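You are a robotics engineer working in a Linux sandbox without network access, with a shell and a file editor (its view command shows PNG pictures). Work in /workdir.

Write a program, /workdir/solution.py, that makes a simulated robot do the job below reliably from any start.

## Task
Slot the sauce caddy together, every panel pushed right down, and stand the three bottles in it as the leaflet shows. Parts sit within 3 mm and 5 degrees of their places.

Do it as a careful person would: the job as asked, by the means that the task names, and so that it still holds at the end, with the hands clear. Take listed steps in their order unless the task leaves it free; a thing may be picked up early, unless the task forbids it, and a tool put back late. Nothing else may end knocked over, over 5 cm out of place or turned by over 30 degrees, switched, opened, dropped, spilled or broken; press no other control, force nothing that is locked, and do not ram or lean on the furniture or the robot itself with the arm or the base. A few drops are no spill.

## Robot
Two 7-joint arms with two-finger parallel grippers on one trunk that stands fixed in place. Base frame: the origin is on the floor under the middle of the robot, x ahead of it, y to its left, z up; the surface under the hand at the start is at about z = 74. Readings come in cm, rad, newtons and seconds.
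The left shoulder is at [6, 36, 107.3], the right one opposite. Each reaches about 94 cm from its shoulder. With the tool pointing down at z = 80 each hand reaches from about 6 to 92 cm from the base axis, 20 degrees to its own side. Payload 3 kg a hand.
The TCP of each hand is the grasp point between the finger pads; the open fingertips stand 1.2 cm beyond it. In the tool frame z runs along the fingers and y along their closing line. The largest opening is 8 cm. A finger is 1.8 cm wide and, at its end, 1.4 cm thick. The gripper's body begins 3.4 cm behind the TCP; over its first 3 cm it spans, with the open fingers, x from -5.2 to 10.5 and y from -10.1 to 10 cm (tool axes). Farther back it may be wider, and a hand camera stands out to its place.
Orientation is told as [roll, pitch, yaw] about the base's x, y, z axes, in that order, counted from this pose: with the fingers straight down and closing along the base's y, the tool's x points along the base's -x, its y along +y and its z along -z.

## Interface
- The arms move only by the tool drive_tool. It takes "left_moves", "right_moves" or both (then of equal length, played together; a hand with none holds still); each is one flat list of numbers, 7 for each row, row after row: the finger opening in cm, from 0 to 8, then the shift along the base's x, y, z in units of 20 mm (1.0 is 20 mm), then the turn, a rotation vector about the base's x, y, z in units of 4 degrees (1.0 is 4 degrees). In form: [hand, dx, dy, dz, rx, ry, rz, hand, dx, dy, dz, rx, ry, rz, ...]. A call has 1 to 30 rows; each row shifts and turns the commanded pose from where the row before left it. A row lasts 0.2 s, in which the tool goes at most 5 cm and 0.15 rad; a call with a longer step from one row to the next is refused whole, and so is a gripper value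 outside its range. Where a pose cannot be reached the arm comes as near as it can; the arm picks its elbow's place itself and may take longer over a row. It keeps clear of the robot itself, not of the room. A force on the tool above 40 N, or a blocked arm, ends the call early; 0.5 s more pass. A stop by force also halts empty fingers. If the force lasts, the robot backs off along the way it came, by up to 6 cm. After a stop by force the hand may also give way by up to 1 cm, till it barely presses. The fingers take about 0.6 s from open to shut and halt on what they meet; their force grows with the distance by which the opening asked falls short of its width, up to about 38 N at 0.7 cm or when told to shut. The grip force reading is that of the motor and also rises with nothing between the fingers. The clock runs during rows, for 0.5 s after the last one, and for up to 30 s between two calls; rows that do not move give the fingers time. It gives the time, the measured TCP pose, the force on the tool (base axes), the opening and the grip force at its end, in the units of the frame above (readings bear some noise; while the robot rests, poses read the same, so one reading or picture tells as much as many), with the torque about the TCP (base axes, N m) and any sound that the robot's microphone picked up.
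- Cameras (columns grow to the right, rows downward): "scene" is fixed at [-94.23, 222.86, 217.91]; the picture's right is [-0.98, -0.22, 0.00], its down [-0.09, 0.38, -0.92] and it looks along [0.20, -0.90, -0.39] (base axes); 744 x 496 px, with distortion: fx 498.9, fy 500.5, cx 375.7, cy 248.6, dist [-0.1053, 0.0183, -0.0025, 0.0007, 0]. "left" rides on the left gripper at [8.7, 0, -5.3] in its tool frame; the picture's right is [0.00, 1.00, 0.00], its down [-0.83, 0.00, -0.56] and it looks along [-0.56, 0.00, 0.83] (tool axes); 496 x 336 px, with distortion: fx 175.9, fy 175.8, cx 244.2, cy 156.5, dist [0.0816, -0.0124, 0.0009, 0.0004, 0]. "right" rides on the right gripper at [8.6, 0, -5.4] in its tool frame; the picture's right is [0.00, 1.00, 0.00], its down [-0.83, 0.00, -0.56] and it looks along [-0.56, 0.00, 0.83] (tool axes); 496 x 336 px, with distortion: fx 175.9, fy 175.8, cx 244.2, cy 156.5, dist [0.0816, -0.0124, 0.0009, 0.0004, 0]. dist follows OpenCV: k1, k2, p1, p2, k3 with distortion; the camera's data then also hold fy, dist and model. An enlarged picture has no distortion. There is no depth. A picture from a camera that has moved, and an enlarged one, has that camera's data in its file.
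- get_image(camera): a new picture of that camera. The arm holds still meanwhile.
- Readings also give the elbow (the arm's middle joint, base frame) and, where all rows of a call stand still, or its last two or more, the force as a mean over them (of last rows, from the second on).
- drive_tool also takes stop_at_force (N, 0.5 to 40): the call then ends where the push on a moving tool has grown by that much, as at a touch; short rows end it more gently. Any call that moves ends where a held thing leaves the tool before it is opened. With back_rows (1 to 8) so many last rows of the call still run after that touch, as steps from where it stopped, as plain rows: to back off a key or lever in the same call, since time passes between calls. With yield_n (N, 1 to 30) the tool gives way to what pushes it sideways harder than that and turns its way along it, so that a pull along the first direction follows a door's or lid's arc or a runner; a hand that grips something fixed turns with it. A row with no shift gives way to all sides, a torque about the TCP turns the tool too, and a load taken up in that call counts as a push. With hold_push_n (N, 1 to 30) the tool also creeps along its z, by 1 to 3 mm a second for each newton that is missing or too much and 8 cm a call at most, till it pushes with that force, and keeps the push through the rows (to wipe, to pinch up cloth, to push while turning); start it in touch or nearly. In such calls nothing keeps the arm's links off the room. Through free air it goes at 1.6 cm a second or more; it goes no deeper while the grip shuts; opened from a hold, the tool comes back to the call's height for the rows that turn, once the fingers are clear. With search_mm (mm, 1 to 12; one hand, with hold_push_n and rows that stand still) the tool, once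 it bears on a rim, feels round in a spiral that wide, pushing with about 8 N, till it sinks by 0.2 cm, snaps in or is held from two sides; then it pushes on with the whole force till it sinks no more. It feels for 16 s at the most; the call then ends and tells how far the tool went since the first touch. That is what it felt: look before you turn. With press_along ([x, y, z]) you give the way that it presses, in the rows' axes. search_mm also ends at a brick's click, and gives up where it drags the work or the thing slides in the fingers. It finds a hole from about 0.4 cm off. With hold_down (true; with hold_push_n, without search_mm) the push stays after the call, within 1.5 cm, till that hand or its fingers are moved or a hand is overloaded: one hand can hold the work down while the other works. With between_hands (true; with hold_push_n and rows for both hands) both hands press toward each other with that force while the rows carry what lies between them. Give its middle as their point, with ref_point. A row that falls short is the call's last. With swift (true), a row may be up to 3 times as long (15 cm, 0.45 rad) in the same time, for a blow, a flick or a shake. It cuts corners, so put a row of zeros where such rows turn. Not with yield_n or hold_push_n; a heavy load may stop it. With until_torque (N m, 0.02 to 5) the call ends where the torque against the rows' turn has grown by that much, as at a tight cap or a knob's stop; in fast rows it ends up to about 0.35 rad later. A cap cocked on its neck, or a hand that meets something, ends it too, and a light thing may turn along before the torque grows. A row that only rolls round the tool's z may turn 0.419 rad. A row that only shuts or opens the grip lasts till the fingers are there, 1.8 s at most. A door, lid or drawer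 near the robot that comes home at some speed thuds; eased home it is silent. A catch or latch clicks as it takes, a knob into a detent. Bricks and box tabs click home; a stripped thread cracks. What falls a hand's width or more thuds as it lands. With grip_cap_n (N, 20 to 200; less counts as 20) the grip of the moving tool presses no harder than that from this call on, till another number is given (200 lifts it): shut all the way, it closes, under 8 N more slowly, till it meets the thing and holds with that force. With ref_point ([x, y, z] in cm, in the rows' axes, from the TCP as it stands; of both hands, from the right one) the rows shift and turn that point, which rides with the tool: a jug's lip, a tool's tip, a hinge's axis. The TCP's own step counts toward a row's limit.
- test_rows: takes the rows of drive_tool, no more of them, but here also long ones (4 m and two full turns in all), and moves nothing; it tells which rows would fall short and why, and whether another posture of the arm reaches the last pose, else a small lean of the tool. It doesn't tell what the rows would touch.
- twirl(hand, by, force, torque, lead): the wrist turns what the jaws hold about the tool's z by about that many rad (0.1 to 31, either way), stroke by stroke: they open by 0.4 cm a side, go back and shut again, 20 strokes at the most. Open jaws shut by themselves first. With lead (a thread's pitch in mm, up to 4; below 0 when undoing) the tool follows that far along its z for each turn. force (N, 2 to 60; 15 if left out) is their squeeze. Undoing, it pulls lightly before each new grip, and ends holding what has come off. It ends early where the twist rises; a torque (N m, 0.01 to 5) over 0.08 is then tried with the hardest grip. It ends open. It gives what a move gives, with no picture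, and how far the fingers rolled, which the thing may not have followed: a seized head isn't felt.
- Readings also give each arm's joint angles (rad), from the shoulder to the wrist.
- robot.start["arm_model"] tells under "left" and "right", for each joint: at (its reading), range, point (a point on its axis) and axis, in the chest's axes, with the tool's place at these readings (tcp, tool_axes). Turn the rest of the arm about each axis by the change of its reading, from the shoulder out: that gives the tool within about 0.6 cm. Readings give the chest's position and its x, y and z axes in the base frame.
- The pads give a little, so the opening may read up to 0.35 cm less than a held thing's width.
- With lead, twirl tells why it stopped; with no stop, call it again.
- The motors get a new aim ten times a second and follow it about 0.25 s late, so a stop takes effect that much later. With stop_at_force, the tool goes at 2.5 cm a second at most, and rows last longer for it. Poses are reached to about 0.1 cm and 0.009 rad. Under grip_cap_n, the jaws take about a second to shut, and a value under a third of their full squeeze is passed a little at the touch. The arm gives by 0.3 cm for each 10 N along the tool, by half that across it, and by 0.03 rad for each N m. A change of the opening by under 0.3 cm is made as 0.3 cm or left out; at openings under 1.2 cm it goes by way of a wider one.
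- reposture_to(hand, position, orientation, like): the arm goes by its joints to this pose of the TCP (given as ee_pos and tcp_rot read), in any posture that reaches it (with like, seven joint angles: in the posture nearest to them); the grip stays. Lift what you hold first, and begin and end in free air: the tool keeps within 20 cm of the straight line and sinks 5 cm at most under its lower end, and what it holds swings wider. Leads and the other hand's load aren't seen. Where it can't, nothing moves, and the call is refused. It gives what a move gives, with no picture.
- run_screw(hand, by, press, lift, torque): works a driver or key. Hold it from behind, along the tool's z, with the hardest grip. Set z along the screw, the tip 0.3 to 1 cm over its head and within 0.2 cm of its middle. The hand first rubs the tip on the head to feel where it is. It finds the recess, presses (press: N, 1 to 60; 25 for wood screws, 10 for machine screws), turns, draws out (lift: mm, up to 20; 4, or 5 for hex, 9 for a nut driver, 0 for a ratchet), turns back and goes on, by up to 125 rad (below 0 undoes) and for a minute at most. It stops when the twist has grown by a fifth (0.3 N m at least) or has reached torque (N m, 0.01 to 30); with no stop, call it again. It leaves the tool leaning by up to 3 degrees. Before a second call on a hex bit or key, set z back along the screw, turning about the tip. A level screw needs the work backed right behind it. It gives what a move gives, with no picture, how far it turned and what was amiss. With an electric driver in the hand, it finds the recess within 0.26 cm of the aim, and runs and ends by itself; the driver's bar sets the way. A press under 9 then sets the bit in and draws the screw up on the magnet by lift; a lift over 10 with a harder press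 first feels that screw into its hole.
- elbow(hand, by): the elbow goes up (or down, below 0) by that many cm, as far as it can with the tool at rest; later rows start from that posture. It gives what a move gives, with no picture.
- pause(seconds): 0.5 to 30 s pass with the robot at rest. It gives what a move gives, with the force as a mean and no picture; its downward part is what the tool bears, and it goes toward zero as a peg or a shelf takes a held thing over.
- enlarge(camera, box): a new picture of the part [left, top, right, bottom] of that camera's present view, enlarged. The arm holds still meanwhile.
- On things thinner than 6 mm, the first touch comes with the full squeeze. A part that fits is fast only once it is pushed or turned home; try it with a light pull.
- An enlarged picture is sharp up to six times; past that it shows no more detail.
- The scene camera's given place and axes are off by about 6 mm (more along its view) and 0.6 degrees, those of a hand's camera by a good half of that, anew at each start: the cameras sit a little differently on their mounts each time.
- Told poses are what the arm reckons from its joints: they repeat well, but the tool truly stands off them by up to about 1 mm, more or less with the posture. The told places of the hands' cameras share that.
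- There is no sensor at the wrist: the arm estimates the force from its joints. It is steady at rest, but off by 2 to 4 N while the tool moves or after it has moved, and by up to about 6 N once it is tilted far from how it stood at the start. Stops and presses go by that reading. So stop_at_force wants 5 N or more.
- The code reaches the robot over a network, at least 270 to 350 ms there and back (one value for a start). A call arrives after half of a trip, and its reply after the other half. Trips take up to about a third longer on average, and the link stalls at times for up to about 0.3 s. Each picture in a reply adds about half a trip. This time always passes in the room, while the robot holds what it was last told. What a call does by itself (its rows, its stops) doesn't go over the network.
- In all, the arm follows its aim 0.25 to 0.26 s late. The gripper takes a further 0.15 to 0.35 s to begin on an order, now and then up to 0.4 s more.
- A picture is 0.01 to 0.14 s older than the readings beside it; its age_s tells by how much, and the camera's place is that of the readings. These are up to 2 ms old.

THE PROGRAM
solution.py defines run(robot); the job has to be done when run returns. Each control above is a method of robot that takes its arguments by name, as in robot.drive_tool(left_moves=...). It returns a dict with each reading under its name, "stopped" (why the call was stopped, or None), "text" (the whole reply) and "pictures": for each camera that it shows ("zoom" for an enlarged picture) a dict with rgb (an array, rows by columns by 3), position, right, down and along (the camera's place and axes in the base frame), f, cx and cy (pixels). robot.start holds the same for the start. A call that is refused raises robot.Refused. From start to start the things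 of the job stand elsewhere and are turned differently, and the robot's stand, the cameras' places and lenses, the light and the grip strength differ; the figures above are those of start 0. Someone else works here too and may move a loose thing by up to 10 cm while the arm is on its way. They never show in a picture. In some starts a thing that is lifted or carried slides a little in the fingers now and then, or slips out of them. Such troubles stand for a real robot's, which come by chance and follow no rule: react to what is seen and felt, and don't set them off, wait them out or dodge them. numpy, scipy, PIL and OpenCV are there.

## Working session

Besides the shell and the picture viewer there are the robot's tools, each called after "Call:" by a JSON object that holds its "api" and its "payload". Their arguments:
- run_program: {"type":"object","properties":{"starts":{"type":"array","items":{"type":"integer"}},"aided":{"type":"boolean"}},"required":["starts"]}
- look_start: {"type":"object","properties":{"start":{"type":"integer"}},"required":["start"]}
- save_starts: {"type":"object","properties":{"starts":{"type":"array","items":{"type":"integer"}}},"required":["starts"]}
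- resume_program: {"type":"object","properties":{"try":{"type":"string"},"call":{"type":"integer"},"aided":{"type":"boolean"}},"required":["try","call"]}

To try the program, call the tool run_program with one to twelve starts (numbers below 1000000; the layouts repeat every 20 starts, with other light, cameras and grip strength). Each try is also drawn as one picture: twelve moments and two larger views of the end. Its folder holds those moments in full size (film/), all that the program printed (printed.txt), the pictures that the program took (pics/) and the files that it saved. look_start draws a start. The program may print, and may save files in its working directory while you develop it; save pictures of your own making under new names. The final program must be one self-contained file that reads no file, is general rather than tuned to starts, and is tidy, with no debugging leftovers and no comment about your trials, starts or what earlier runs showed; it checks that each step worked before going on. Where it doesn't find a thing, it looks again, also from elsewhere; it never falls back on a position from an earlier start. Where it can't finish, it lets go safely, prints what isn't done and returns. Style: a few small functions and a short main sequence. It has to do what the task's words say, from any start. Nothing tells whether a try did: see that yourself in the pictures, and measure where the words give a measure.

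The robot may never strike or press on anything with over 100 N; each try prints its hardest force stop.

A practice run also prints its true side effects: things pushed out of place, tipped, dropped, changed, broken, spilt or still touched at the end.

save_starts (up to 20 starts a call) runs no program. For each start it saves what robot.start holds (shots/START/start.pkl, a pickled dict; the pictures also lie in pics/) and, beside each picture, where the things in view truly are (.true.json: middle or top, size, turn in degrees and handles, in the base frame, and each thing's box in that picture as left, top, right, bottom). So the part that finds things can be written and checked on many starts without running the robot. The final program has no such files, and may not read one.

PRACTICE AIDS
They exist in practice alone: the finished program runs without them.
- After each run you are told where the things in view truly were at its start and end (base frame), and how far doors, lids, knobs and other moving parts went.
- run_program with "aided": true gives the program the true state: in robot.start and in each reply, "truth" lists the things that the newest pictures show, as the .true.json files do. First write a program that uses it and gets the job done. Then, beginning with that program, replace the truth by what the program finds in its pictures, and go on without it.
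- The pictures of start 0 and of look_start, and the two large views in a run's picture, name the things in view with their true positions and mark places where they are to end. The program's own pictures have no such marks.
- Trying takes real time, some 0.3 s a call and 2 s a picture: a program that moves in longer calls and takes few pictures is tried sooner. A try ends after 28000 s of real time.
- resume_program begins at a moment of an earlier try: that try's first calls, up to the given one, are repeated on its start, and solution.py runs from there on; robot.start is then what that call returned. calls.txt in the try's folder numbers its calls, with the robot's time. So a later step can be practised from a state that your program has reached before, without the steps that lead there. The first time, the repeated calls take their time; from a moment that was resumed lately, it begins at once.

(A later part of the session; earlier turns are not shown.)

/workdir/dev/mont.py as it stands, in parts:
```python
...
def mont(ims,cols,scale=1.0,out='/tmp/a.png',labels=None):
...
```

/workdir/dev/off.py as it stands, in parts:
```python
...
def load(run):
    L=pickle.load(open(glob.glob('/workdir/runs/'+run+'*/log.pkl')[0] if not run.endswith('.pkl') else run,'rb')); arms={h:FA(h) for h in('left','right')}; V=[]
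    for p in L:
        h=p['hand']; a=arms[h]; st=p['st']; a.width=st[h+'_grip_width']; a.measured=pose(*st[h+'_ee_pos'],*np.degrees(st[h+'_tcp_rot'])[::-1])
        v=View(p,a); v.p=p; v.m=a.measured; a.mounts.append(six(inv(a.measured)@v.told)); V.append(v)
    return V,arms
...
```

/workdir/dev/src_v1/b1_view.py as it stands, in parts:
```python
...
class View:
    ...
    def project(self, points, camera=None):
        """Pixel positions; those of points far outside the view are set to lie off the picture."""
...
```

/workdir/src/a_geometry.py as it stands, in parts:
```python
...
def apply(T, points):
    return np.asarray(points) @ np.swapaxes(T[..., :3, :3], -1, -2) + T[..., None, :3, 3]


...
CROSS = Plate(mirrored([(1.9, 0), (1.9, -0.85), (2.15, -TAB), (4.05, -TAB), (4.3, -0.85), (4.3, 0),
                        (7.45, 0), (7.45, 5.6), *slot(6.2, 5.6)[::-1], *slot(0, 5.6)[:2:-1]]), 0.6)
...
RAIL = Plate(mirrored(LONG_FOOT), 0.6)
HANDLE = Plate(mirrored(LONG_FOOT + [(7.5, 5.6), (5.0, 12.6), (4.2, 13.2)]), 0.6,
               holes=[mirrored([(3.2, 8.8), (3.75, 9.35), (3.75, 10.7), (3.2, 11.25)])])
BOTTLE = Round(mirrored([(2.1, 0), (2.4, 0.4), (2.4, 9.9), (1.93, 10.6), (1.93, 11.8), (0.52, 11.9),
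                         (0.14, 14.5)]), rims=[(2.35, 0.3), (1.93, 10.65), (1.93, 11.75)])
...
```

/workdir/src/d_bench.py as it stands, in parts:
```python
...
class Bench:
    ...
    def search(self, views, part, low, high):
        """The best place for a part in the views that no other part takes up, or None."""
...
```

Call:
{"api": "run_program", "payload": {"starts": [20,21,22,23,24,25,27,28,29,30,31,32], "aided": true}}

```text
start 20: the program ran to its end; ended at 171 s after 69 calls; force stops 0; side effects: none; picture: runs/018_start20/film.png
truly, at the start (base frame, cm): caddy floor middle [63.0, -0.6, 74.7], turned 14.0 degrees; end panel middle [51.0, 32.4, 78.2], turned -86.0 degrees; divider panel middle [51.6, 23.2, 78.2], turned -86.0 degrees; divider panel middle [51.9, 18.6, 78.2], turned -86.0 degrees; end panel middle [51.3, 27.8, 78.2], turned -86.0 degrees; side rail middle [50.6, -29.5, 77.7], turned -117.0 degrees; side rail middle [56.0, -32.2, 77.7], turned -117.0 degrees; handle panel middle [63.1, -35.8, 81.5], turned -117.0 degrees; ketchup bottle middle [66.9, 17.2, 82.1], turned 51.0 degrees; mustard bottle middle [71.0, 49.0, 76.4], turned 5.0 degrees; mayonnaise bottle middle [68.9, 26.6, 82.1], turned -86.0 degrees; sauce caddy leaflet middle [91.3, -6.9, 87.3], turned -97.0 degrees; caddy rail board middle [59.5, -34.0, 75.2], turned -117.0 degrees; caddy divider board middle [58.0, 25.9, 75.4], turned -86.0 degrees
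truly, at the end (base frame, cm): caddy floor middle [63.0, -0.6, 74.7], turned 14.0 degrees; end panel middle [51.0, 32.3, 78.2], turned -86.0 degrees; divider panel middle [48.6, 12.3, 75.1], turned 94.0 degrees; divider panel middle [51.9, 18.5, 78.2], turned -86.0 degrees; end panel middle [51.3, 27.7, 78.2], turned -86.0 degrees; side rail middle [50.6, -29.5, 77.7], turned -117.0 degrees; side rail middle [56.0, -32.2, 77.7], turned -117.0 degrees; handle panel middle [63.1, -35.8, 81.5], turned -117.0 degrees; ketchup bottle middle [66.9, 17.2, 82.1], turned 51.0 degrees; mustard bottle middle [71.0, 49.0, 76.4], turned 5.0 degrees; mayonnaise bottle middle [68.9, 26.6, 82.1], turned -86.0 degrees; caddy divider board middle [58.0, 25.9, 75.4], turned -86.0 degrees; sauce caddy leaflet middle [91.3, -6.9, 87.3], turned -97.0 degrees; caddy rail board middle [59.5, -34.0, 75.2], turned -117.0 degrees
the left hand was stopped on its way

start 21: the program ran to its end; ended at 176 s after 69 calls; force stops 0; side effects: none; picture: runs/018_start21/film.png
truly, at the start (base frame, cm): caddy floor middle [57.8, -9.7, 74.7], turned -92.0 degrees; end panel middle [46.5, 26.4, 78.2], turned -94.0 degrees; divider panel middle [45.8, 17.3, 78.2], turned -94.0 degrees; divider panel middle [45.5, 12.7, 78.2], turned -94.0 degrees; end panel middle [46.1, 21.9, 78.2], turned -94.0 degrees; side rail middle [48.3, -40.6, 77.7], turned -85.0 degrees; side rail middle [54.3, -40.1, 77.7], turned -85.0 degrees; handle panel middle [62.3, -39.4, 81.5], turned -85.0 degrees; ketchup bottle middle [61.8, 8.3, 82.1], turned 97.0 degrees; mustard bottle middle [59.7, 26.0, 82.1], turned -82.0 degrees; mayonnaise bottle middle [63.4, 18.4, 82.1], turned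 -94.0 degrees; caddy divider board middle [52.5, 19.1, 75.4], turned -94.0 degrees; sauce caddy leaflet middle [88.5, -4.9, 87.3], turned -101.0 degrees; caddy rail board middle [58.3, -39.7, 75.2], turned -85.0 degrees
truly, at the end (base frame, cm): caddy floor middle [57.8, -9.7, 74.7], turned -92.0 degrees; end panel middle [46.5, 26.4, 78.2], turned -94.0 degrees; divider panel middle [56.3, -9.0, 75.7], turned -111.0 degrees; divider panel middle [45.5, 12.7, 78.2], turned -94.0 degrees; end panel middle [46.1, 21.9, 78.2], turned -94.0 degrees; side rail middle [48.3, -40.6, 77.7], turned -85.0 degrees; side rail middle [54.3, -40.1, 77.7], turned -85.0 degrees; handle panel middle [62.3, -39.4, 81.5], turned -85.0 degrees; ketchup bottle middle [61.8, 8.3, 82.1], turned 97.0 degrees; mustard bottle middle [59.7, 26.0, 82.1], turned -82.0 degrees; mayonnaise bottle middle [63.4, 18.4, 82.1], turned -94.0 degrees; caddy rail board middle [58.3, -39.7, 75.2], turned -85.0 degrees; sauce caddy leaflet middle [88.5, -4.9, 87.3], turned -101.0 degrees; caddy divider board middle [52.5, 19.1, 75.4], turned -94.0 degrees
the left hand was stopped on its way

start 22: the program ran to its end; ended at 267 s after 119 calls; force stops 0; side effects: none; picture: runs/018_start22/film.png
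truly, at the start (base frame, cm): caddy floor middle [59.9, 9.0, 74.7], turned -2.0 degrees; end panel middle [46.6, 41.0, 78.2], turned -89.0 degrees; divider panel middle [46.8, 31.8, 78.2], turned -89.0 degrees; divider panel middle [47.0, 27.2, 78.2], turned -89.0 degrees; end panel middle [46.7, 36.4, 78.2], turned -89.0 degrees; side rail middle [47.5, -26.3, 77.7], turned -94.0 degrees; side rail middle [53.4, -26.7, 77.7], turned -94.0 degrees; handle panel middle [61.4, -27.3, 81.5], turned -94.0 degrees; ketchup bottle middle [63.9, 24.1, 82.1], turned -99.0 degrees; mustard bottle middle [52.5, 56.3, 76.4], turned -176.0 degrees; mayonnaise bottle middle [64.3, 34.6, 82.1], turned -89.0 degrees; caddy divider board middle [53.3, 34.3, 75.4], turned -89.0 degrees; sauce caddy leaflet middle [84.0, 8.5, 87.3], turned -88.0 degrees; caddy rail board middle [57.4, -27.0, 75.2], turned -94.0 degrees
truly, at the end (base frame, cm): caddy floor middle [59.8, 9.0, 74.7], turned -2.0 degrees; end panel middle [46.6, 40.9, 78.2], turned -88.0 degrees; divider panel middle [63.2, 8.8, 77.6], turned 178.0 degrees; divider panel middle [56.4, 9.0, 77.6], turned 178.0 degrees; end panel middle [46.7, 36.3, 78.2], turned -88.0 degrees; side rail middle [47.5, -26.3, 77.7], turned -94.0 degrees; side rail middle [53.4, -26.7, 77.7], turned -94.0 degrees; handle panel middle [61.4, -27.3, 81.5], turned -94.0 degrees; ketchup bottle middle [64.0, 24.0, 82.1], turned -99.0 degrees; mustard bottle middle [52.5, 56.3, 76.4], turned -176.0 degrees; mayonnaise bottle middle [64.3, 34.5, 82.1], turned -88.0 degrees; sauce caddy leaflet middle [84.0, 8.5, 87.3], turned -88.0 degrees; caddy rail board middle [57.4, -27.0, 75.2], turned -94.0 degrees; caddy divider board middle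 [53.3, 34.2, 75.4], turned -88.0 degrees; dehumidifier fan middle [68.0, -74.0, 91.0], turned to -0.0 degrees (shut 0.0, open 360.0)
truly, parts that move: dehumidifier fan turns from 0 (shut) to 360 (open) degrees: -0 at the start, -0 to -0 on the way, -0 at the end
no grip on the end panel leaves the hand room

start 23: the program ran to its end; ended at 271 s after 123 calls; force stops 0; side effects: none; picture: runs/018_start23/film.png
truly, at the start (base frame, cm): caddy floor middle [65.6, -1.9, 74.7], turned -90.0 degrees; end panel middle [51.3, 33.7, 78.2], turned -90.0 degrees; divider panel middle [51.3, 24.5, 78.2], turned -90.0 degrees; divider panel middle [51.3, 19.9, 78.2], turned -90.0 degrees; end panel middle [51.3, 29.1, 78.2], turned -90.0 degrees; side rail middle [51.6, -31.3, 77.7], turned -90.0 degrees; side rail middle [57.6, -31.2, 77.7], turned -90.0 degrees; handle panel middle [65.6, -31.2, 81.5], turned -90.0 degrees; ketchup bottle middle [68.7, 19.2, 82.1], turned -90.0 degrees; mustard bottle middle [65.2, 48.4, 76.4], turned 2.0 degrees; mayonnaise bottle middle [68.8, 26.7, 82.1], turned -90.0 degrees; caddy divider board middle [57.8, 26.8, 75.4], turned -90.0 degrees; caddy rail board middle [61.6, -31.2, 75.2], turned -90.0 degrees; sauce caddy leaflet middle [90.0, -7.2, 87.3], turned -87.0 degrees
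truly, at the end (base frame, cm): caddy floor middle [65.8, -2.0, 74.7], turned -90.0 degrees; end panel middle [57.9, 7.4, 75.7], turned 0.0 degrees; divider panel middle [65.8, -5.4, 77.6], turned -90.0 degrees; divider panel middle [65.8, 1.4, 77.6], turned -90.0 degrees; end panel middle [51.3, 29.3, 78.2], turned -91.0 degrees; side rail middle [51.6, -31.3, 77.7], turned -90.0 degrees; side rail middle [57.6, -31.2, 77.7], turned -90.0 degrees; handle panel middle [65.6, -31.2, 81.5], turned -90.0 degrees; ketchup bottle middle [68.7, 19.3, 82.1], turned -91.0 degrees; mustard bottle middle [65.2, 48.4, 76.4], turned 2.0 degrees; mayonnaise bottle middle [68.8, 26.8, 82.1], turned -91.0 degrees; caddy divider board middle [57.8, 27.0, 75.4], turned -91.0 degrees; sauce caddy leaflet middle [90.0, -7.2, 87.3], turned -87.0 degrees; caddy rail board middle [61.6, -31.2, 75.2], turned -90.0 degrees
the left hand was stopped on its way

start 24: the program ran to its end; ended at 213 s after 94 calls; force stops 1, the hardest at 40 N; side effects: none; picture: runs/018_start24/film.png
truly, at the start (base frame, cm): caddy floor middle [54.2, -6.5, 74.7], turned -91.0 degrees; end panel middle [44.9, 30.8, 78.2], turned -96.0 degrees; divider panel middle [44.0, 21.6, 78.2], turned -96.0 degrees; divider panel middle [43.5, 17.0, 78.2], turned -96.0 degrees; end panel middle [44.4, 26.2, 78.2], turned -96.0 degrees; side rail middle [42.0, -36.5, 77.7], turned -96.0 degrees; side rail middle [48.0, -37.1, 77.7], turned -96.0 degrees; handle panel middle [55.9, -37.9, 81.5], turned -96.0 degrees; ketchup bottle middle [64.2, 14.0, 82.1], turned 85.0 degrees; mustard bottle middle [65.9, 31.3, 82.1], turned 158.0 degrees; mayonnaise bottle middle [65.2, 21.7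, 82.1], turned 27.0 degrees; caddy divider board middle [50.7, 23.2, 75.4], turned -96.0 degrees; caddy rail board middle [51.9, -37.5, 75.2], turned -96.0 degrees; sauce caddy leaflet middle [84.2, -12.3, 87.3], turned -93.0 degrees
truly, at the end (base frame, cm): caddy floor middle [54.3, -6.5, 74.7], turned -90.0 degrees; end panel middle [45.0, 30.9, 78.2], turned -96.0 degrees; divider panel middle [54.3, -9.9, 77.6], turned -90.0 degrees; divider panel middle [45.6, 6.4, 75.3], turned -82.0 degrees; end panel middle [44.5, 26.3, 78.2], turned -96.0 degrees; side rail middle [42.0, -36.5, 77.7], turned -96.0 degrees; side rail middle [48.0, -37.1, 77.7], turned -96.0 degrees; handle panel middle [55.9, -37.9, 81.5], turned -96.0 degrees; ketchup bottle middle [64.1, 14.1, 82.1], turned 84.0 degrees; mustard bottle middle [65.9, 31.3, 82.1], turned 158.0 degrees; mayonnaise bottle middle [65.2, 21.7, 82.1], turned 27.0 degrees; caddy divider board middle [50.7, 23.3, 75.4], turned -96.0 degrees; sauce caddy leaflet middle [84.2, -12.3, 87.3], turned -93.0 degrees; caddy rail board middle [51.9, -37.5, 75.2], turned -96.0 degrees
the left hand was stopped on its way

start 25: the program ran to its end; ended at 226 s after 95 calls; force stops 0; side effects: none; picture: runs/018_start25/film.png
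truly, at the start (base frame, cm): caddy floor middle [58.5, -1.3, 74.7], turned -177.0 degrees; end panel middle [52.2, 43.2, 78.2], turned -92.0 degrees; divider panel middle [51.9, 34.0, 78.2], turned -92.0 degrees; divider panel middle [51.8, 29.4, 78.2], turned -92.0 degrees; end panel middle [52.1, 38.6, 78.2], turned -92.0 degrees; side rail middle [56.7, -29.8, 77.7], turned -89.0 degrees; side rail middle [62.7, -29.7, 77.7], turned -89.0 degrees; handle panel middle [70.7, -29.6, 81.5], turned -89.0 degrees; ketchup bottle middle [72.6, 26.7, 82.1], turned -56.0 degrees; mustard bottle middle [64.7, 43.1, 82.1], turned -159.0 degrees; mayonnaise bottle middle [69.5, 35.8, 82.1], turned -92.0 degrees; caddy divider board middle [58.5, 36.1, 75.4], turned -92.0 degrees
truly, at the end (base frame, cm): caddy floor middle [58.4, -1.4, 74.7], turned -177.0 degrees; end panel middle [52.2, 43.2, 78.2], turned -92.0 degrees; divider panel middle [55.0, -1.6, 77.6], turned -177.0 degrees; divider panel middle [51.8, 24.4, 75.2], turned 88.0 degrees; end panel middle [52.1, 38.6, 78.2], turned -92.0 degrees; side rail middle [56.7, -29.8, 77.7], turned -89.0 degrees; side rail middle [62.7, -29.7, 77.7], turned -89.0 degrees; handle panel middle [70.7, -29.6, 81.5], turned -89.0 degrees; ketchup bottle middle [72.6, 26.7, 82.1], turned -56.0 degrees; mustard bottle middle [64.7, 43.1, 82.1], turned -159.0 degrees; mayonnaise bottle middle [69.5, 35.8, 82.1], turned -92.0 degrees; caddy divider board middle [58.5, 36.1, 75.4], turned -92.0 degrees; sauce caddy leaflet middle [93.6, 3.9, 87.3], turned -85.0 degrees
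truly, parts that move: dehumidifier fan turns from 0 (shut) to 360 (open) degrees: -0 at the start, -0 to -0 on the way, -0 at the end
the left hand was stopped on its way

start 27: the program ran to its end; ended at 224 s after 97 calls; force stops 0; side effects: none; picture: runs/018_start27/film.png
truly, at the start (base frame, cm): caddy floor middle [64.4, -1.3, 74.7], turned -116.0 degrees; end panel middle [50.7, 35.3, 78.2], turned -86.0 degrees; divider panel middle [51.4, 26.1, 78.2], turned -86.0 degrees; divider panel middle [51.7, 21.5, 78.2], turned -86.0 degrees; end panel middle [51.0, 30.7, 78.2], turned -86.0 degrees; side rail middle [51.2, -31.9, 77.7], turned -85.0 degrees; side rail middle [57.2, -31.4, 77.7], turned -85.0 degrees; handle panel middle [65.1, -30.7, 81.5], turned -85.0 degrees; ketchup bottle middle [65.8, 19.1, 82.1], turned -76.0 degrees; mustard bottle middle [67.4, 41.0, 82.1], turned -22.0 degrees; mayonnaise bottle middle [68.7, 29.6, 82.1], turned -86.0 degrees; caddy divider board middle [57.7, 28.8, 75.4], turned -86.0 degrees; caddy rail board middle [61.2, -31.0, 75.2], turned -85.0 degrees; sauce caddy leaflet middle [93.0, -7.3, 87.3], turned -85.0 degrees
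truly, at the end (base frame, cm): caddy floor middle [64.4, -1.1, 74.7], turned -116.0 degrees; end panel middle [50.7, 35.3, 78.2], turned -86.0 degrees; divider panel middle [63.0, -4.1, 77.6], turned -116.0 degrees; divider panel middle [51.8, 21.5, 78.2], turned -86.0 degrees; end panel middle [51.0, 30.7, 78.2], turned -86.0 degrees; side rail middle [51.2, -31.9, 77.7], turned -85.0 degrees; side rail middle [57.2, -31.4, 77.7], turned -85.0 degrees; handle panel middle [65.1, -30.7, 81.5], turned -85.0 degrees; ketchup bottle middle [65.8, 19.1, 82.1], turned -76.0 degrees; mustard bottle middle [67.4, 41.0, 82.1], turned -22.0 degrees; mayonnaise bottle middle [68.7, 29.6, 82.1], turned -86.0 degrees; caddy divider board middle [57.7, 28.8, 75.4], turned -86.0 degrees
the left hand was stopped on its way

start 28: the program ran to its end; ended at 224 s after 95 calls; force stops 0; side effects: none; picture: runs/018_start28/film.png
truly, at the start (base frame, cm): caddy floor middle [57.8, 2.8, 74.7], turned -82.0 degrees; end panel middle [47.8, 41.0, 78.2], turned -88.0 degrees; divider panel middle [48.0, 31.8, 78.2], turned -88.0 degrees; divider panel middle [48.1, 27.2, 78.2], turned -88.0 degrees; end panel middle [47.9, 36.4, 78.2], turned -88.0 degrees; side rail middle [49.1, -26.0, 77.7], turned -93.0 degrees; side rail middle [55.1, -26.3, 77.7], turned -93.0 degrees; handle panel middle [63.1, -26.7, 81.5], turned -93.0 degrees; ketchup bottle middle [65.6, 27.1, 82.1], turned -88.0 degrees; mustard bottle middle [68.0, 45.3, 82.1], turned -93.0 degrees; mayonnaise bottle middle [65.4, 34.6, 82.1], turned -88.0 degrees; sauce caddy leaflet middle [88.1, 3.1, 87.3], turned -101.0 degrees; caddy divider board middle [54.4, 34.3, 75.4],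 turned -88.0 degrees; caddy rail board middle [59.1, -26.5, 75.2], turned -93.0 degrees
truly, at the end (base frame, cm): caddy floor middle [57.8, 2.8, 74.7], turned -82.0 degrees; end panel middle [47.8, 41.3, 78.2], turned -89.0 degrees; divider panel middle [58.3, -0.6, 77.6], turned -82.0 degrees; divider panel middle [55.9, 5.0, 75.7], turned 18.0 degrees; end panel middle [47.9, 36.7, 78.2], turned -89.0 degrees; side rail middle [49.1, -26.0, 77.7], turned -93.0 degrees; side rail middle [55.1, -26.3, 77.7], turned -93.0 degrees; handle panel middle [63.1, -26.7, 81.5], turned -93.0 degrees; ketchup bottle middle [65.6, 27.2, 82.1], turned -89.0 degrees; mustard bottle middle [68.1, 45.4, 82.1], turned -94.0 degrees; mayonnaise bottle middle [65.4, 34.7, 82.1], turned -89.0 degrees; sauce caddy leaflet middle [88.1, 3.1, 87.3], turned -101.0 degrees; caddy rail board middle [59.1, -26.5, 75.2], turned -93.0 degrees; caddy divider board middle [54.4, 34.5, 75.4], turned -89.0 degrees; dehumidifier fan middle [68.0, -74.0, 91.0], turned to -0.0 degrees (shut 0.0, open 360.0)
truly, parts that move: dehumidifier fan turns from 0 (shut) to 360 (open) degrees: -0 at the start, -0 to -0 on the way, -0 at the end
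the left hand was stopped on its way

start 29: the program ran to its end; ended at 276 s after 123 calls; force stops 0; side effects: none; picture: runs/018_start29/film.png
truly, at the start (base frame, cm): caddy floor middle [58.0, 6.0, 74.7], turned -90.0 degrees; end panel middle [49.3, 40.0, 78.2], turned -91.0 degrees; divider panel middle [49.1, 30.8, 78.2], turned -91.0 degrees; divider panel middle [49.0, 26.2, 78.2], turned -91.0 degrees; end panel middle [49.2, 35.4, 78.2], turned -91.0 degrees; side rail middle [48.6, -20.5, 77.7], turned -91.0 degrees; side rail middle [54.6, -20.6, 77.7], turned -91.0 degrees; handle panel middle [62.6, -20.7, 81.5], turned -91.0 degrees; ketchup bottle middle [65.2, 22.3, 82.1], turned 8.0 degrees; mustard bottle middle [61.9, 43.1, 82.1], turned -156.0 degrees; mayonnaise bottle middle [66.7, 32.7, 82.1], turned -91.0 degrees; caddy rail board middle [58.6, -20.6, 75.2], turned -91.0 degrees; caddy divider board middle [55.7, 32.9, 75.4], turned -91.0 degrees; sauce caddy leaflet middle [86.1, 5.3, 87.3], turned -90.0 degrees
truly, at the end (base frame, cm): caddy floor middle [58.2, 6.1, 74.7], turned -90.0 degrees; end panel middle [55.8, 6.1, 76.8], turned -90.0 degrees; divider panel middle [58.1, 9.7, 77.7], turned -90.0 degrees; divider panel middle [58.2, 2.5, 77.7], turned -90.0 degrees; end panel middle [49.2, 35.5, 78.2], turned -91.0 degrees; side rail middle [48.6, -20.5, 77.7], turned -91.0 degrees; side rail middle [54.6, -20.6, 77.7], turned -91.0 degrees; handle panel middle [62.6, -20.7, 81.5], turned -91.0 degrees; ketchup bottle middle [65.2, 22.4, 82.1], turned 8.0 degrees; mustard bottle middle [61.9, 43.2, 82.1], turned -156.0 degrees; mayonnaise bottle middle [66.7, 32.7, 82.1], turned -91.0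 degrees; caddy rail board middle [58.6, -20.6, 75.2], turned -91.0 degrees; sauce caddy leaflet middle [86.1, 5.3, 87.3], turned -90.0 degrees; caddy divider board middle [55.7, 33.0, 75.4], turned -91.0 degrees; dehumidifier fan middle [68.0, -74.0, 91.0], turned to -0.0 degrees (shut 0.0, open 360.0)
truly, parts that move: dehumidifier fan turns from 0 (shut) to 360 (open) degrees: -0 at the start, -0 to -0 on the way, -0 at the end
the left hand was stopped on its way

start 30: the program ran to its end; ended at 168 s after 69 calls; force stops 0; side effects: none; picture: runs/018_start30/film.png
truly, at the start (base frame, cm): caddy floor middle [63.4, 6.5, 74.7], turned -92.0 degrees; end panel middle [51.0, 40.3, 78.2], turned -90.0 degrees; divider panel middle [51.0, 31.1, 78.2], turned -90.0 degrees; divider panel middle [51.1, 26.5, 78.2], turned -90.0 degrees; end panel middle [51.0, 35.7, 78.2], turned -90.0 degrees; side rail middle [52.4, -23.3, 77.7], turned -85.0 degrees; side rail middle [58.3, -22.7, 77.7], turned -85.0 degrees; handle panel middle [66.3, -21.9, 81.5], turned -85.0 degrees; ketchup bottle middle [64.2, 23.9, 82.1], turned 35.0 degrees; mustard bottle middle [64.0, 44.7, 82.1], turned 42.0 degrees; mayonnaise bottle middle [68.5, 33.5, 82.1], turned -90.0 degrees; caddy divider board middle [57.5, 33.4, 75.4], turned -90.0 degrees; caddy rail board middle [62.3, -22.3, 75.2], turned -85.0 degrees
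truly, at the end (base frame, cm): caddy floor middle [63.4, 6.5, 74.7], turned -92.0 degrees; end panel middle [51.0, 40.3, 78.2], turned -90.0 degrees; divider panel middle [51.1, 31.1, 78.2], turned -90.0 degrees; divider panel middle [51.1, 26.5, 78.2], turned -90.0 degrees; end panel middle [51.0, 35.7, 78.2], turned -90.0 degrees; side rail middle [52.4, -23.3, 77.7], turned -85.0 degrees; side rail middle [58.3, -22.7, 77.7], turned -85.0 degrees; handle panel middle [66.3, -21.9, 81.5], turned -85.0 degrees; ketchup bottle middle [64.2, 23.9, 82.1], turned 35.0 degrees; mustard bottle middle [64.0, 44.8, 82.1], turned 42.0 degrees; mayonnaise bottle middle [68.5, 33.5, 82.1], turned -90.0 degrees; caddy divider board middle [57.5, 33.4, 75.4], turned -90.0 degrees
the left hand was stopped on its way

start 31: the program ran to its end; ended at 309 s after 146 calls; force stops 0; side effects: none; picture: runs/018_start31/film.png
truly, at the start (base frame, cm): caddy floor middle [60.0, -5.4, 74.7], turned -89.0 degrees; end panel middle [48.8, 30.7, 78.2], turned -93.0 degrees; divider panel middle [48.3, 21.5, 78.2], turned -93.0 degrees; divider panel middle [48.1, 16.9, 78.2], turned -93.0 degrees; end panel middle [48.5, 26.1, 78.2], turned -93.0 degrees; side rail middle [47.0, -33.0, 77.7], turned -105.0 degrees; side rail middle [52.8, -34.6, 77.7], turned -105.0 degrees; handle panel middle [60.6, -36.6, 81.5], turned -105.0 degrees; ketchup bottle middle [61.2, 13.1, 82.1], turned -49.0 degrees; mustard bottle middle [69.1, 34.0, 82.1], turned 147.0 degrees; mayonnaise bottle middle [65.9, 23.0, 82.1], turned -93.0 degrees; caddy divider board middle [54.9, 23.5, 75.4], turned -93.0 degrees; caddy rail board middle [56.7, -35.6, 75.2], turned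 -105.0 degrees
truly, at the end (base frame, cm): caddy floor middle [60.1, -5.3, 74.7], turned -89.0 degrees; end panel middle [60.4, -15.5, 77.6], turned -89.0 degrees; divider panel middle [60.1, -1.9, 77.6], turned -89.0 degrees; divider panel middle [60.2, -8.7, 77.6], turned -89.0 degrees; end panel middle [52.6, 19.2, 77.2], turned 178.0 degrees; side rail middle [47.0, -33.0, 77.7], turned -105.0 degrees; side rail middle [52.8, -34.6, 77.7], turned -105.0 degrees; handle panel middle [60.6, -36.6, 81.5], turned -105.0 degrees; ketchup bottle middle [61.2, 13.0, 82.1], turned -49.0 degrees; mustard bottle middle [69.1, 33.9, 82.1], turned 147.0 degrees; mayonnaise bottle middle [65.9, 22.9, 82.1], turned -92.0 degrees; caddy divider board middle [54.9, 23.4, 75.4], turned -92.0 degrees; caddy rail board middle [56.7, -35.6, 75.2], turned -105.0 degrees; sauce caddy leaflet middle [86.8, -3.2, 87.3], turned -97.0 degrees
the left hand was stopped on its way

start 32: the program ran to its end; ended at 201 s after 87 calls; force stops 0; side effects: none; picture: runs/018_start32/film.png
truly, at the start (base frame, cm): caddy floor middle [53.3, 5.6, 74.7], turned -88.0 degrees; end panel middle [43.6, 40.2, 78.2], turned -88.0 degrees; divider panel middle [43.9, 31.0, 78.2], turned -88.0 degrees; divider panel middle [44.1, 26.4, 78.2], turned -88.0 degrees; end panel middle [43.8, 35.6, 78.2], turned -88.0 degrees; side rail middle [42.5, -21.3, 77.7], turned -89.0 degrees; side rail middle [48.5, -21.1, 77.7], turned -89.0 degrees; handle panel middle [56.5, -20.9, 81.5], turned -89.0 degrees; ketchup bottle middle [57.5, 24.1, 82.1], turned 111.0 degrees; mustard bottle middle [53.5, 55.0, 76.4], turned -178.0 degrees; mayonnaise bottle middle [61.3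, 33.9, 82.1], turned -88.0 degrees; caddy divider board middle [50.3, 33.5, 75.4], turned -88.0 degrees; caddy rail board middle [52.5, -21.0, 75.2], turned -89.0 degrees; sauce caddy leaflet middle [85.0, 9.4, 87.3], turned -89.0 degrees
truly, at the end (base frame, cm): caddy floor middle [53.3, 5.5, 74.7], turned -88.0 degrees; end panel middle [43.6, 40.0, 78.2], turned -88.0 degrees; divider panel middle [41.0, 30.2, 77.2], turned -84.0 degrees; divider panel middle [53.5, 2.1, 77.6], turned -88.0 degrees; end panel middle [43.8, 35.6, 78.3], turned -88.0 degrees; side rail middle [42.5, -21.3, 77.7], turned -89.0 degrees; side rail middle [48.5, -21.1, 77.7], turned -89.0 degrees; handle panel middle [56.5, -20.9, 81.5], turned -89.0 degrees; ketchup bottle middle [57.5, 24.1, 82.1], turned 111.0 degrees; mustard bottle middle [53.5, 55.0, 76.4], turned -178.0 degrees; mayonnaise bottle middle [61.3, 33.8, 82.1], turned -88.0 degrees; caddy divider board middle [50.3, 33.4, 75.4], turned -88.0 degrees; dehumidifier fan middle [63.0, -74.0, 91.0], turned to -0.0 degrees (shut 0.0, open 360.0)
truly, parts that move: dehumidifier fan turns from 0 (shut) to 360 (open) degrees: -0 at the start, -0 to -0 on the way, -0 at the end
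the left hand was stopped on its way
^^^^^^^^^^^^^^^^^^^^^^^^^^^^^^^^^^^^^^^^^^^^^^^^^^^^^^^^^^^^^^^^^^^^^^^^^^^^^^^^^^^^^^^^^^^^^^^^^^^^^^^^^^^^^^^^^^^
  File "solution.py", line 645, in look_from
    self.use(arm).travel(arm.above(hand, self.safe), self.safe)
    ~~~~~~~~~~~~~~~~~~~~^^^^^^^^^^^^^^^^^^^^^^^^^^^^^^^^^^^^^^^
  File "solution.py", line 526, in travel
    self.go(*self.crossing(goal, height), goal)
    ~~~~~~~^^^^^^^^^^^^^^^^^^^^^^^^^^^^^^^^^^^^
  File "solution.py", line 511, in go
    raise Trouble(f"the {self.side} hand does not get where it should")
<run_path>.Trouble: the left hand does not get where it should
```

```bash
cd /workdir; cat >> dev/off.py <<'E'
def drop_case(run):
    import re
    d=glob.glob('/workdir/runs/'+run)[0]; log=open(d+'/log.txt').read()
    m=re.search(r'DATA from (\d+) \[\s*(\S+)\s+(\S+?)\s*\]',log)
    if not m or 'INDUCED' not in log and 'left the tool' not in log: return None
    V,arms=load(d+'/log.pkl'); V=V[int(m[1]):]; st=V[0].p['state']
    for h,a in arms.items(): a.camera_error=st['arms'][h]['camera_error']; a.wood=st['arms'][h]['wood']
    known=[(CROSS if 'end' in p['name'] or 'div' in p['name'] else RAIL if 'rail' in p['name'] else HANDLE if 'handle' in p['name'] else BOTTLE, st['floor']@p['seat'] if p['placed'] else p['pose']) for p in st['parts'] if p['placed'] or p['pose'] is not None]
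    name=[p['name'] for p in st['parts'] if not p['placed']][0]
    T={}
    for v in V:
        for t in v.p['truth']:
            if t['name']==name: T[tuple(np.round(t['centre']))]=t
    t=max(T.values(),key=lambda t:min(norm(np.array(t['centre'])-apply(K,[(0,0,2.25)])[0]) for s,K in known))
    return dict(V=V,st=st,known=known,name=name,true=t,at=np.array([float(m[2]),float(m[3])]))
E
cat > /tmp/l.py <<'E'
exec(open('/workdir/dev/off.py').read())
ims=[];lab=[]
for d in sorted(glob.glob('/workdir/runs/018*')):
    c=drop_case(d.split('/')[-1])
    if not c: continue
    t=c['true']; print(d[-2:],t['centre'],t['tilt'],t['foot_top_z'],c['at'],len(c['V']))
    v=c['V'][1]; u=v.project(np.array([t['centre']]))[0]
    ims.append(cv2.getRectSubPix(v.p['rgb'],(190,170),(float(u[0]),float(u[1])))); lab.append(d[-2:])
mont(ims,4,1.7,labels=lab)
E
python3 /tmp/l.py; grep -E "carry|drop" runs/018_start{22,31}/log.txt | cut -c10-120; tail -22 runs/018_start32/log.txt | grep drive | tail -3 | cut -c1-200;  grep -B1 -A1 "40 N" runs/018_start24/log.txt | cut -c1-200
```

```text
20 [48.6, 12.3, 75.1] 96 [74.0, 76.2] [55.84 10.74] 8
21 [56.3, -9.0, 75.7] 90 [75.4, 76.0] [ 57.68 -13.17] 8
23 [57.9, 7.4, 75.7] 89 [74.0, 77.4] [57.41  7.53] 8
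24 [45.6, 6.4, 75.3] 70 [73.9, 76.8] [51.32  2.75] 8
25 [51.8, 24.4, 75.2] 106 [74.0, 76.5] [54.22 21.18] 8
27 [51.8, 21.5, 78.2] 0 [74.9, 81.6] [53.76 18.6 ] 8
28 [55.9, 5.0, 75.7] 90 [75.4, 76.0] [57.23  6.1 ] 8
29 [55.8, 6.1, 76.8] 69 [75.3, 78.3] [56.09  6.18] 8
30 [51.1, 31.1, 78.2] 0 [74.9, 81.6] [50.9  31.11] 8
31 [52.6, 19.2, 77.2] 92 [74.9, 79.4] [48.97 16.92] 8
32 [41.0, 30.2, 77.2] 90 [76.9, 77.5] [43.96 30.75] 1
start22/log.txt:52|146   carry 11.05 3.88
start22/log.txt:85|207   carry 6.21 2.76
start31/log.txt:52|146   carry 12.66 2.14
start31/log.txt:78|192   carry 15.89 2.21
start31/log.txt:103|234   carry 17.5 8.98
start31/log.txt:128|279 drop {'part': 3, 'share': 0.6310481142734482, 'at': np.float64(17.741457855275552)}
start31/log.txt:128|279   carry 17.5 8.52
65|167    drive l 4  [51.22 -9.73 84.39] [-0.4   0.23  0.  ] F [1.1, 0.8, -0.7] w 0.0 33.6  
66|169    drive l 9 {'stop_at_force': 15} [51.26 -9.79 82.31] [-0.52  0.23 -0.11] F [1.1, 1.2, -0.9] w 0.92 3.1 STOP stopped in row 8 (left hand): the force on the tool passed its limit at 40 N (the r
67|170    drive l 1  [51.2  -9.78 84.38] [-0.4   0.23  0.  ] F [0.4, 1.9, -0.3] w 0.0 0.0  Traceback (most recent call last):
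  File "/tmp/l.py", line 7, in <module>
    v=c['V'][1]; u=v.project(np.array([t['centre']]))[0]
      ~~~~~~^^^
IndexError: list index out of range
```

View /tmp/a.png

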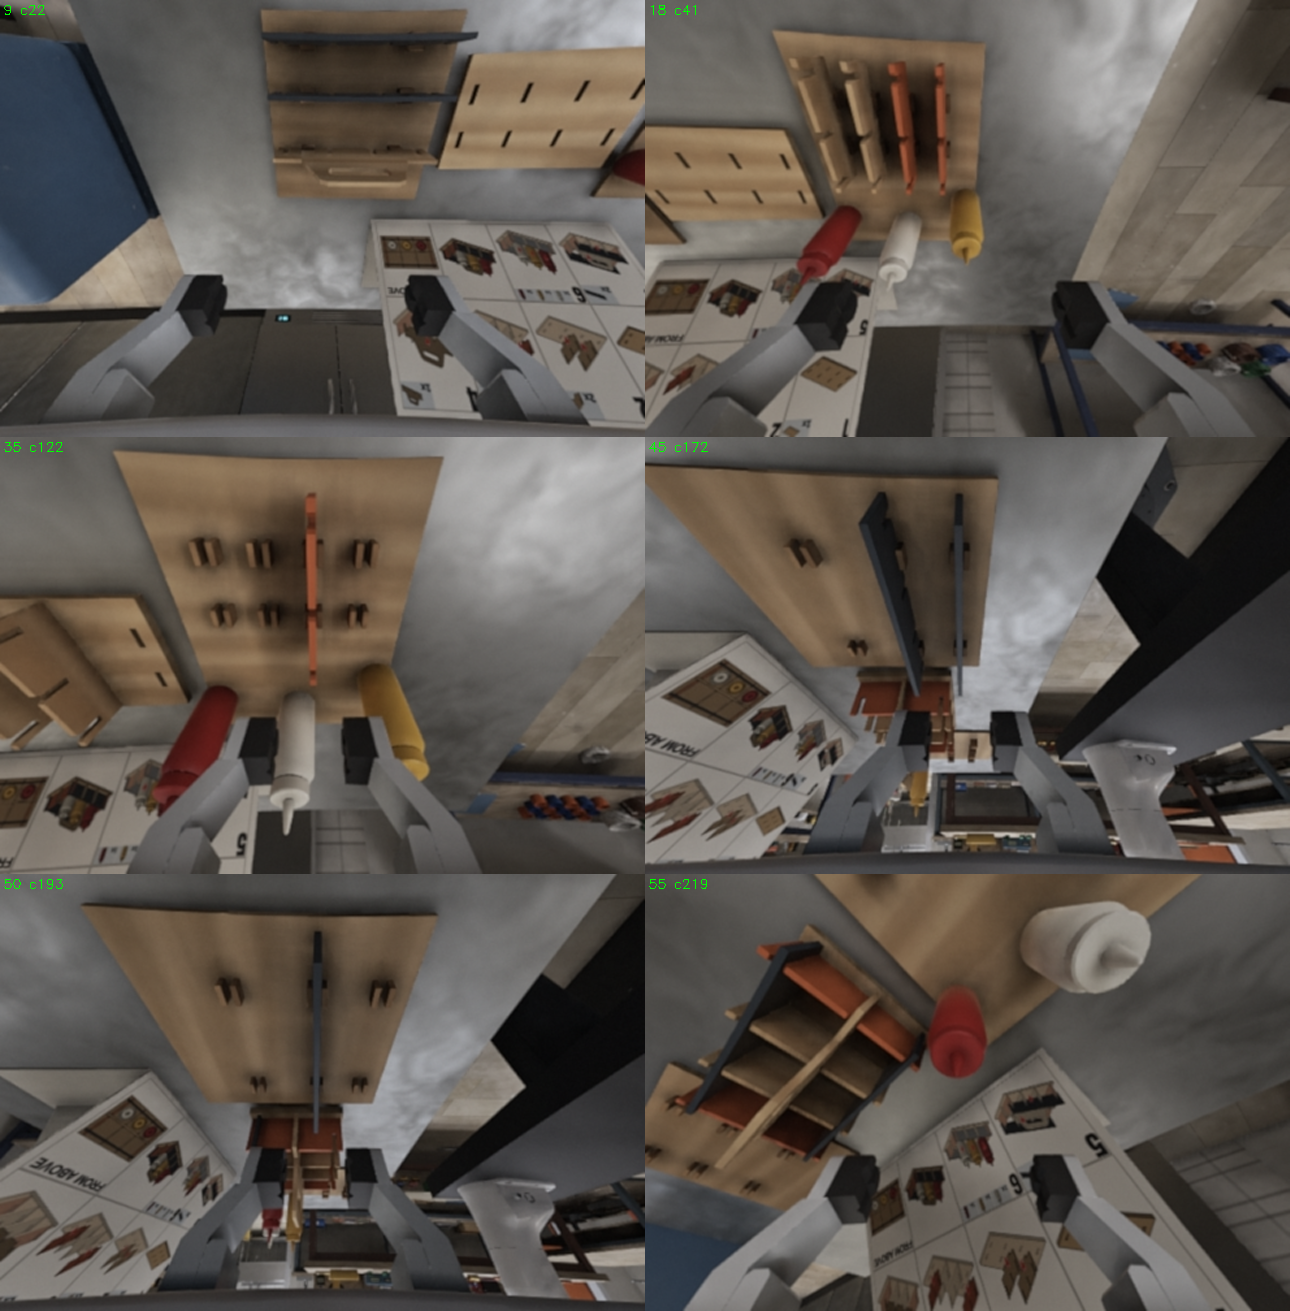

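```bash
cd /workdir; sed -i "s/v=c\['V'\]\[1\]/v=c['V'][min(1,len(c['V'])-1)]/; s/print(d\[-2:\].*//" /tmp/l.py; python3 /tmp/l.py; grep drive runs/018_start32/log.txt | tail -5 | cut -c1-150
```

```text
81|195    drive l 7  [33.93 18.83 95.93] [15.18 -9.8  -0.11] F [1.4, -0.5, 0.5] w 7.99 0.0  
83|198    drive l 6  [32.56 28.72 95.98] [ 2.64 -9.57  0.  ] F [2.5, -1.3, 0.0] w 7.99 0.0  
84|199    drive l 1  [32.53 28.92 96.01] [ 2.12 -9.63  0.  ] F [1.2, -1.3, 1.7] w 7.99 0.0  
85|200    drive l 1  [32.57 29.23 96.11] [ 2.12 -9.63  0.  ] F [1.1, -2.1, 0.9] w 7.99 0.0  
86|201    drive l 1  [32.59 29.48 96.1 ] [ 1.6  -9.63  0.  ] F [1.0, -1.3, 1.5] w 7.99 0.1  
```

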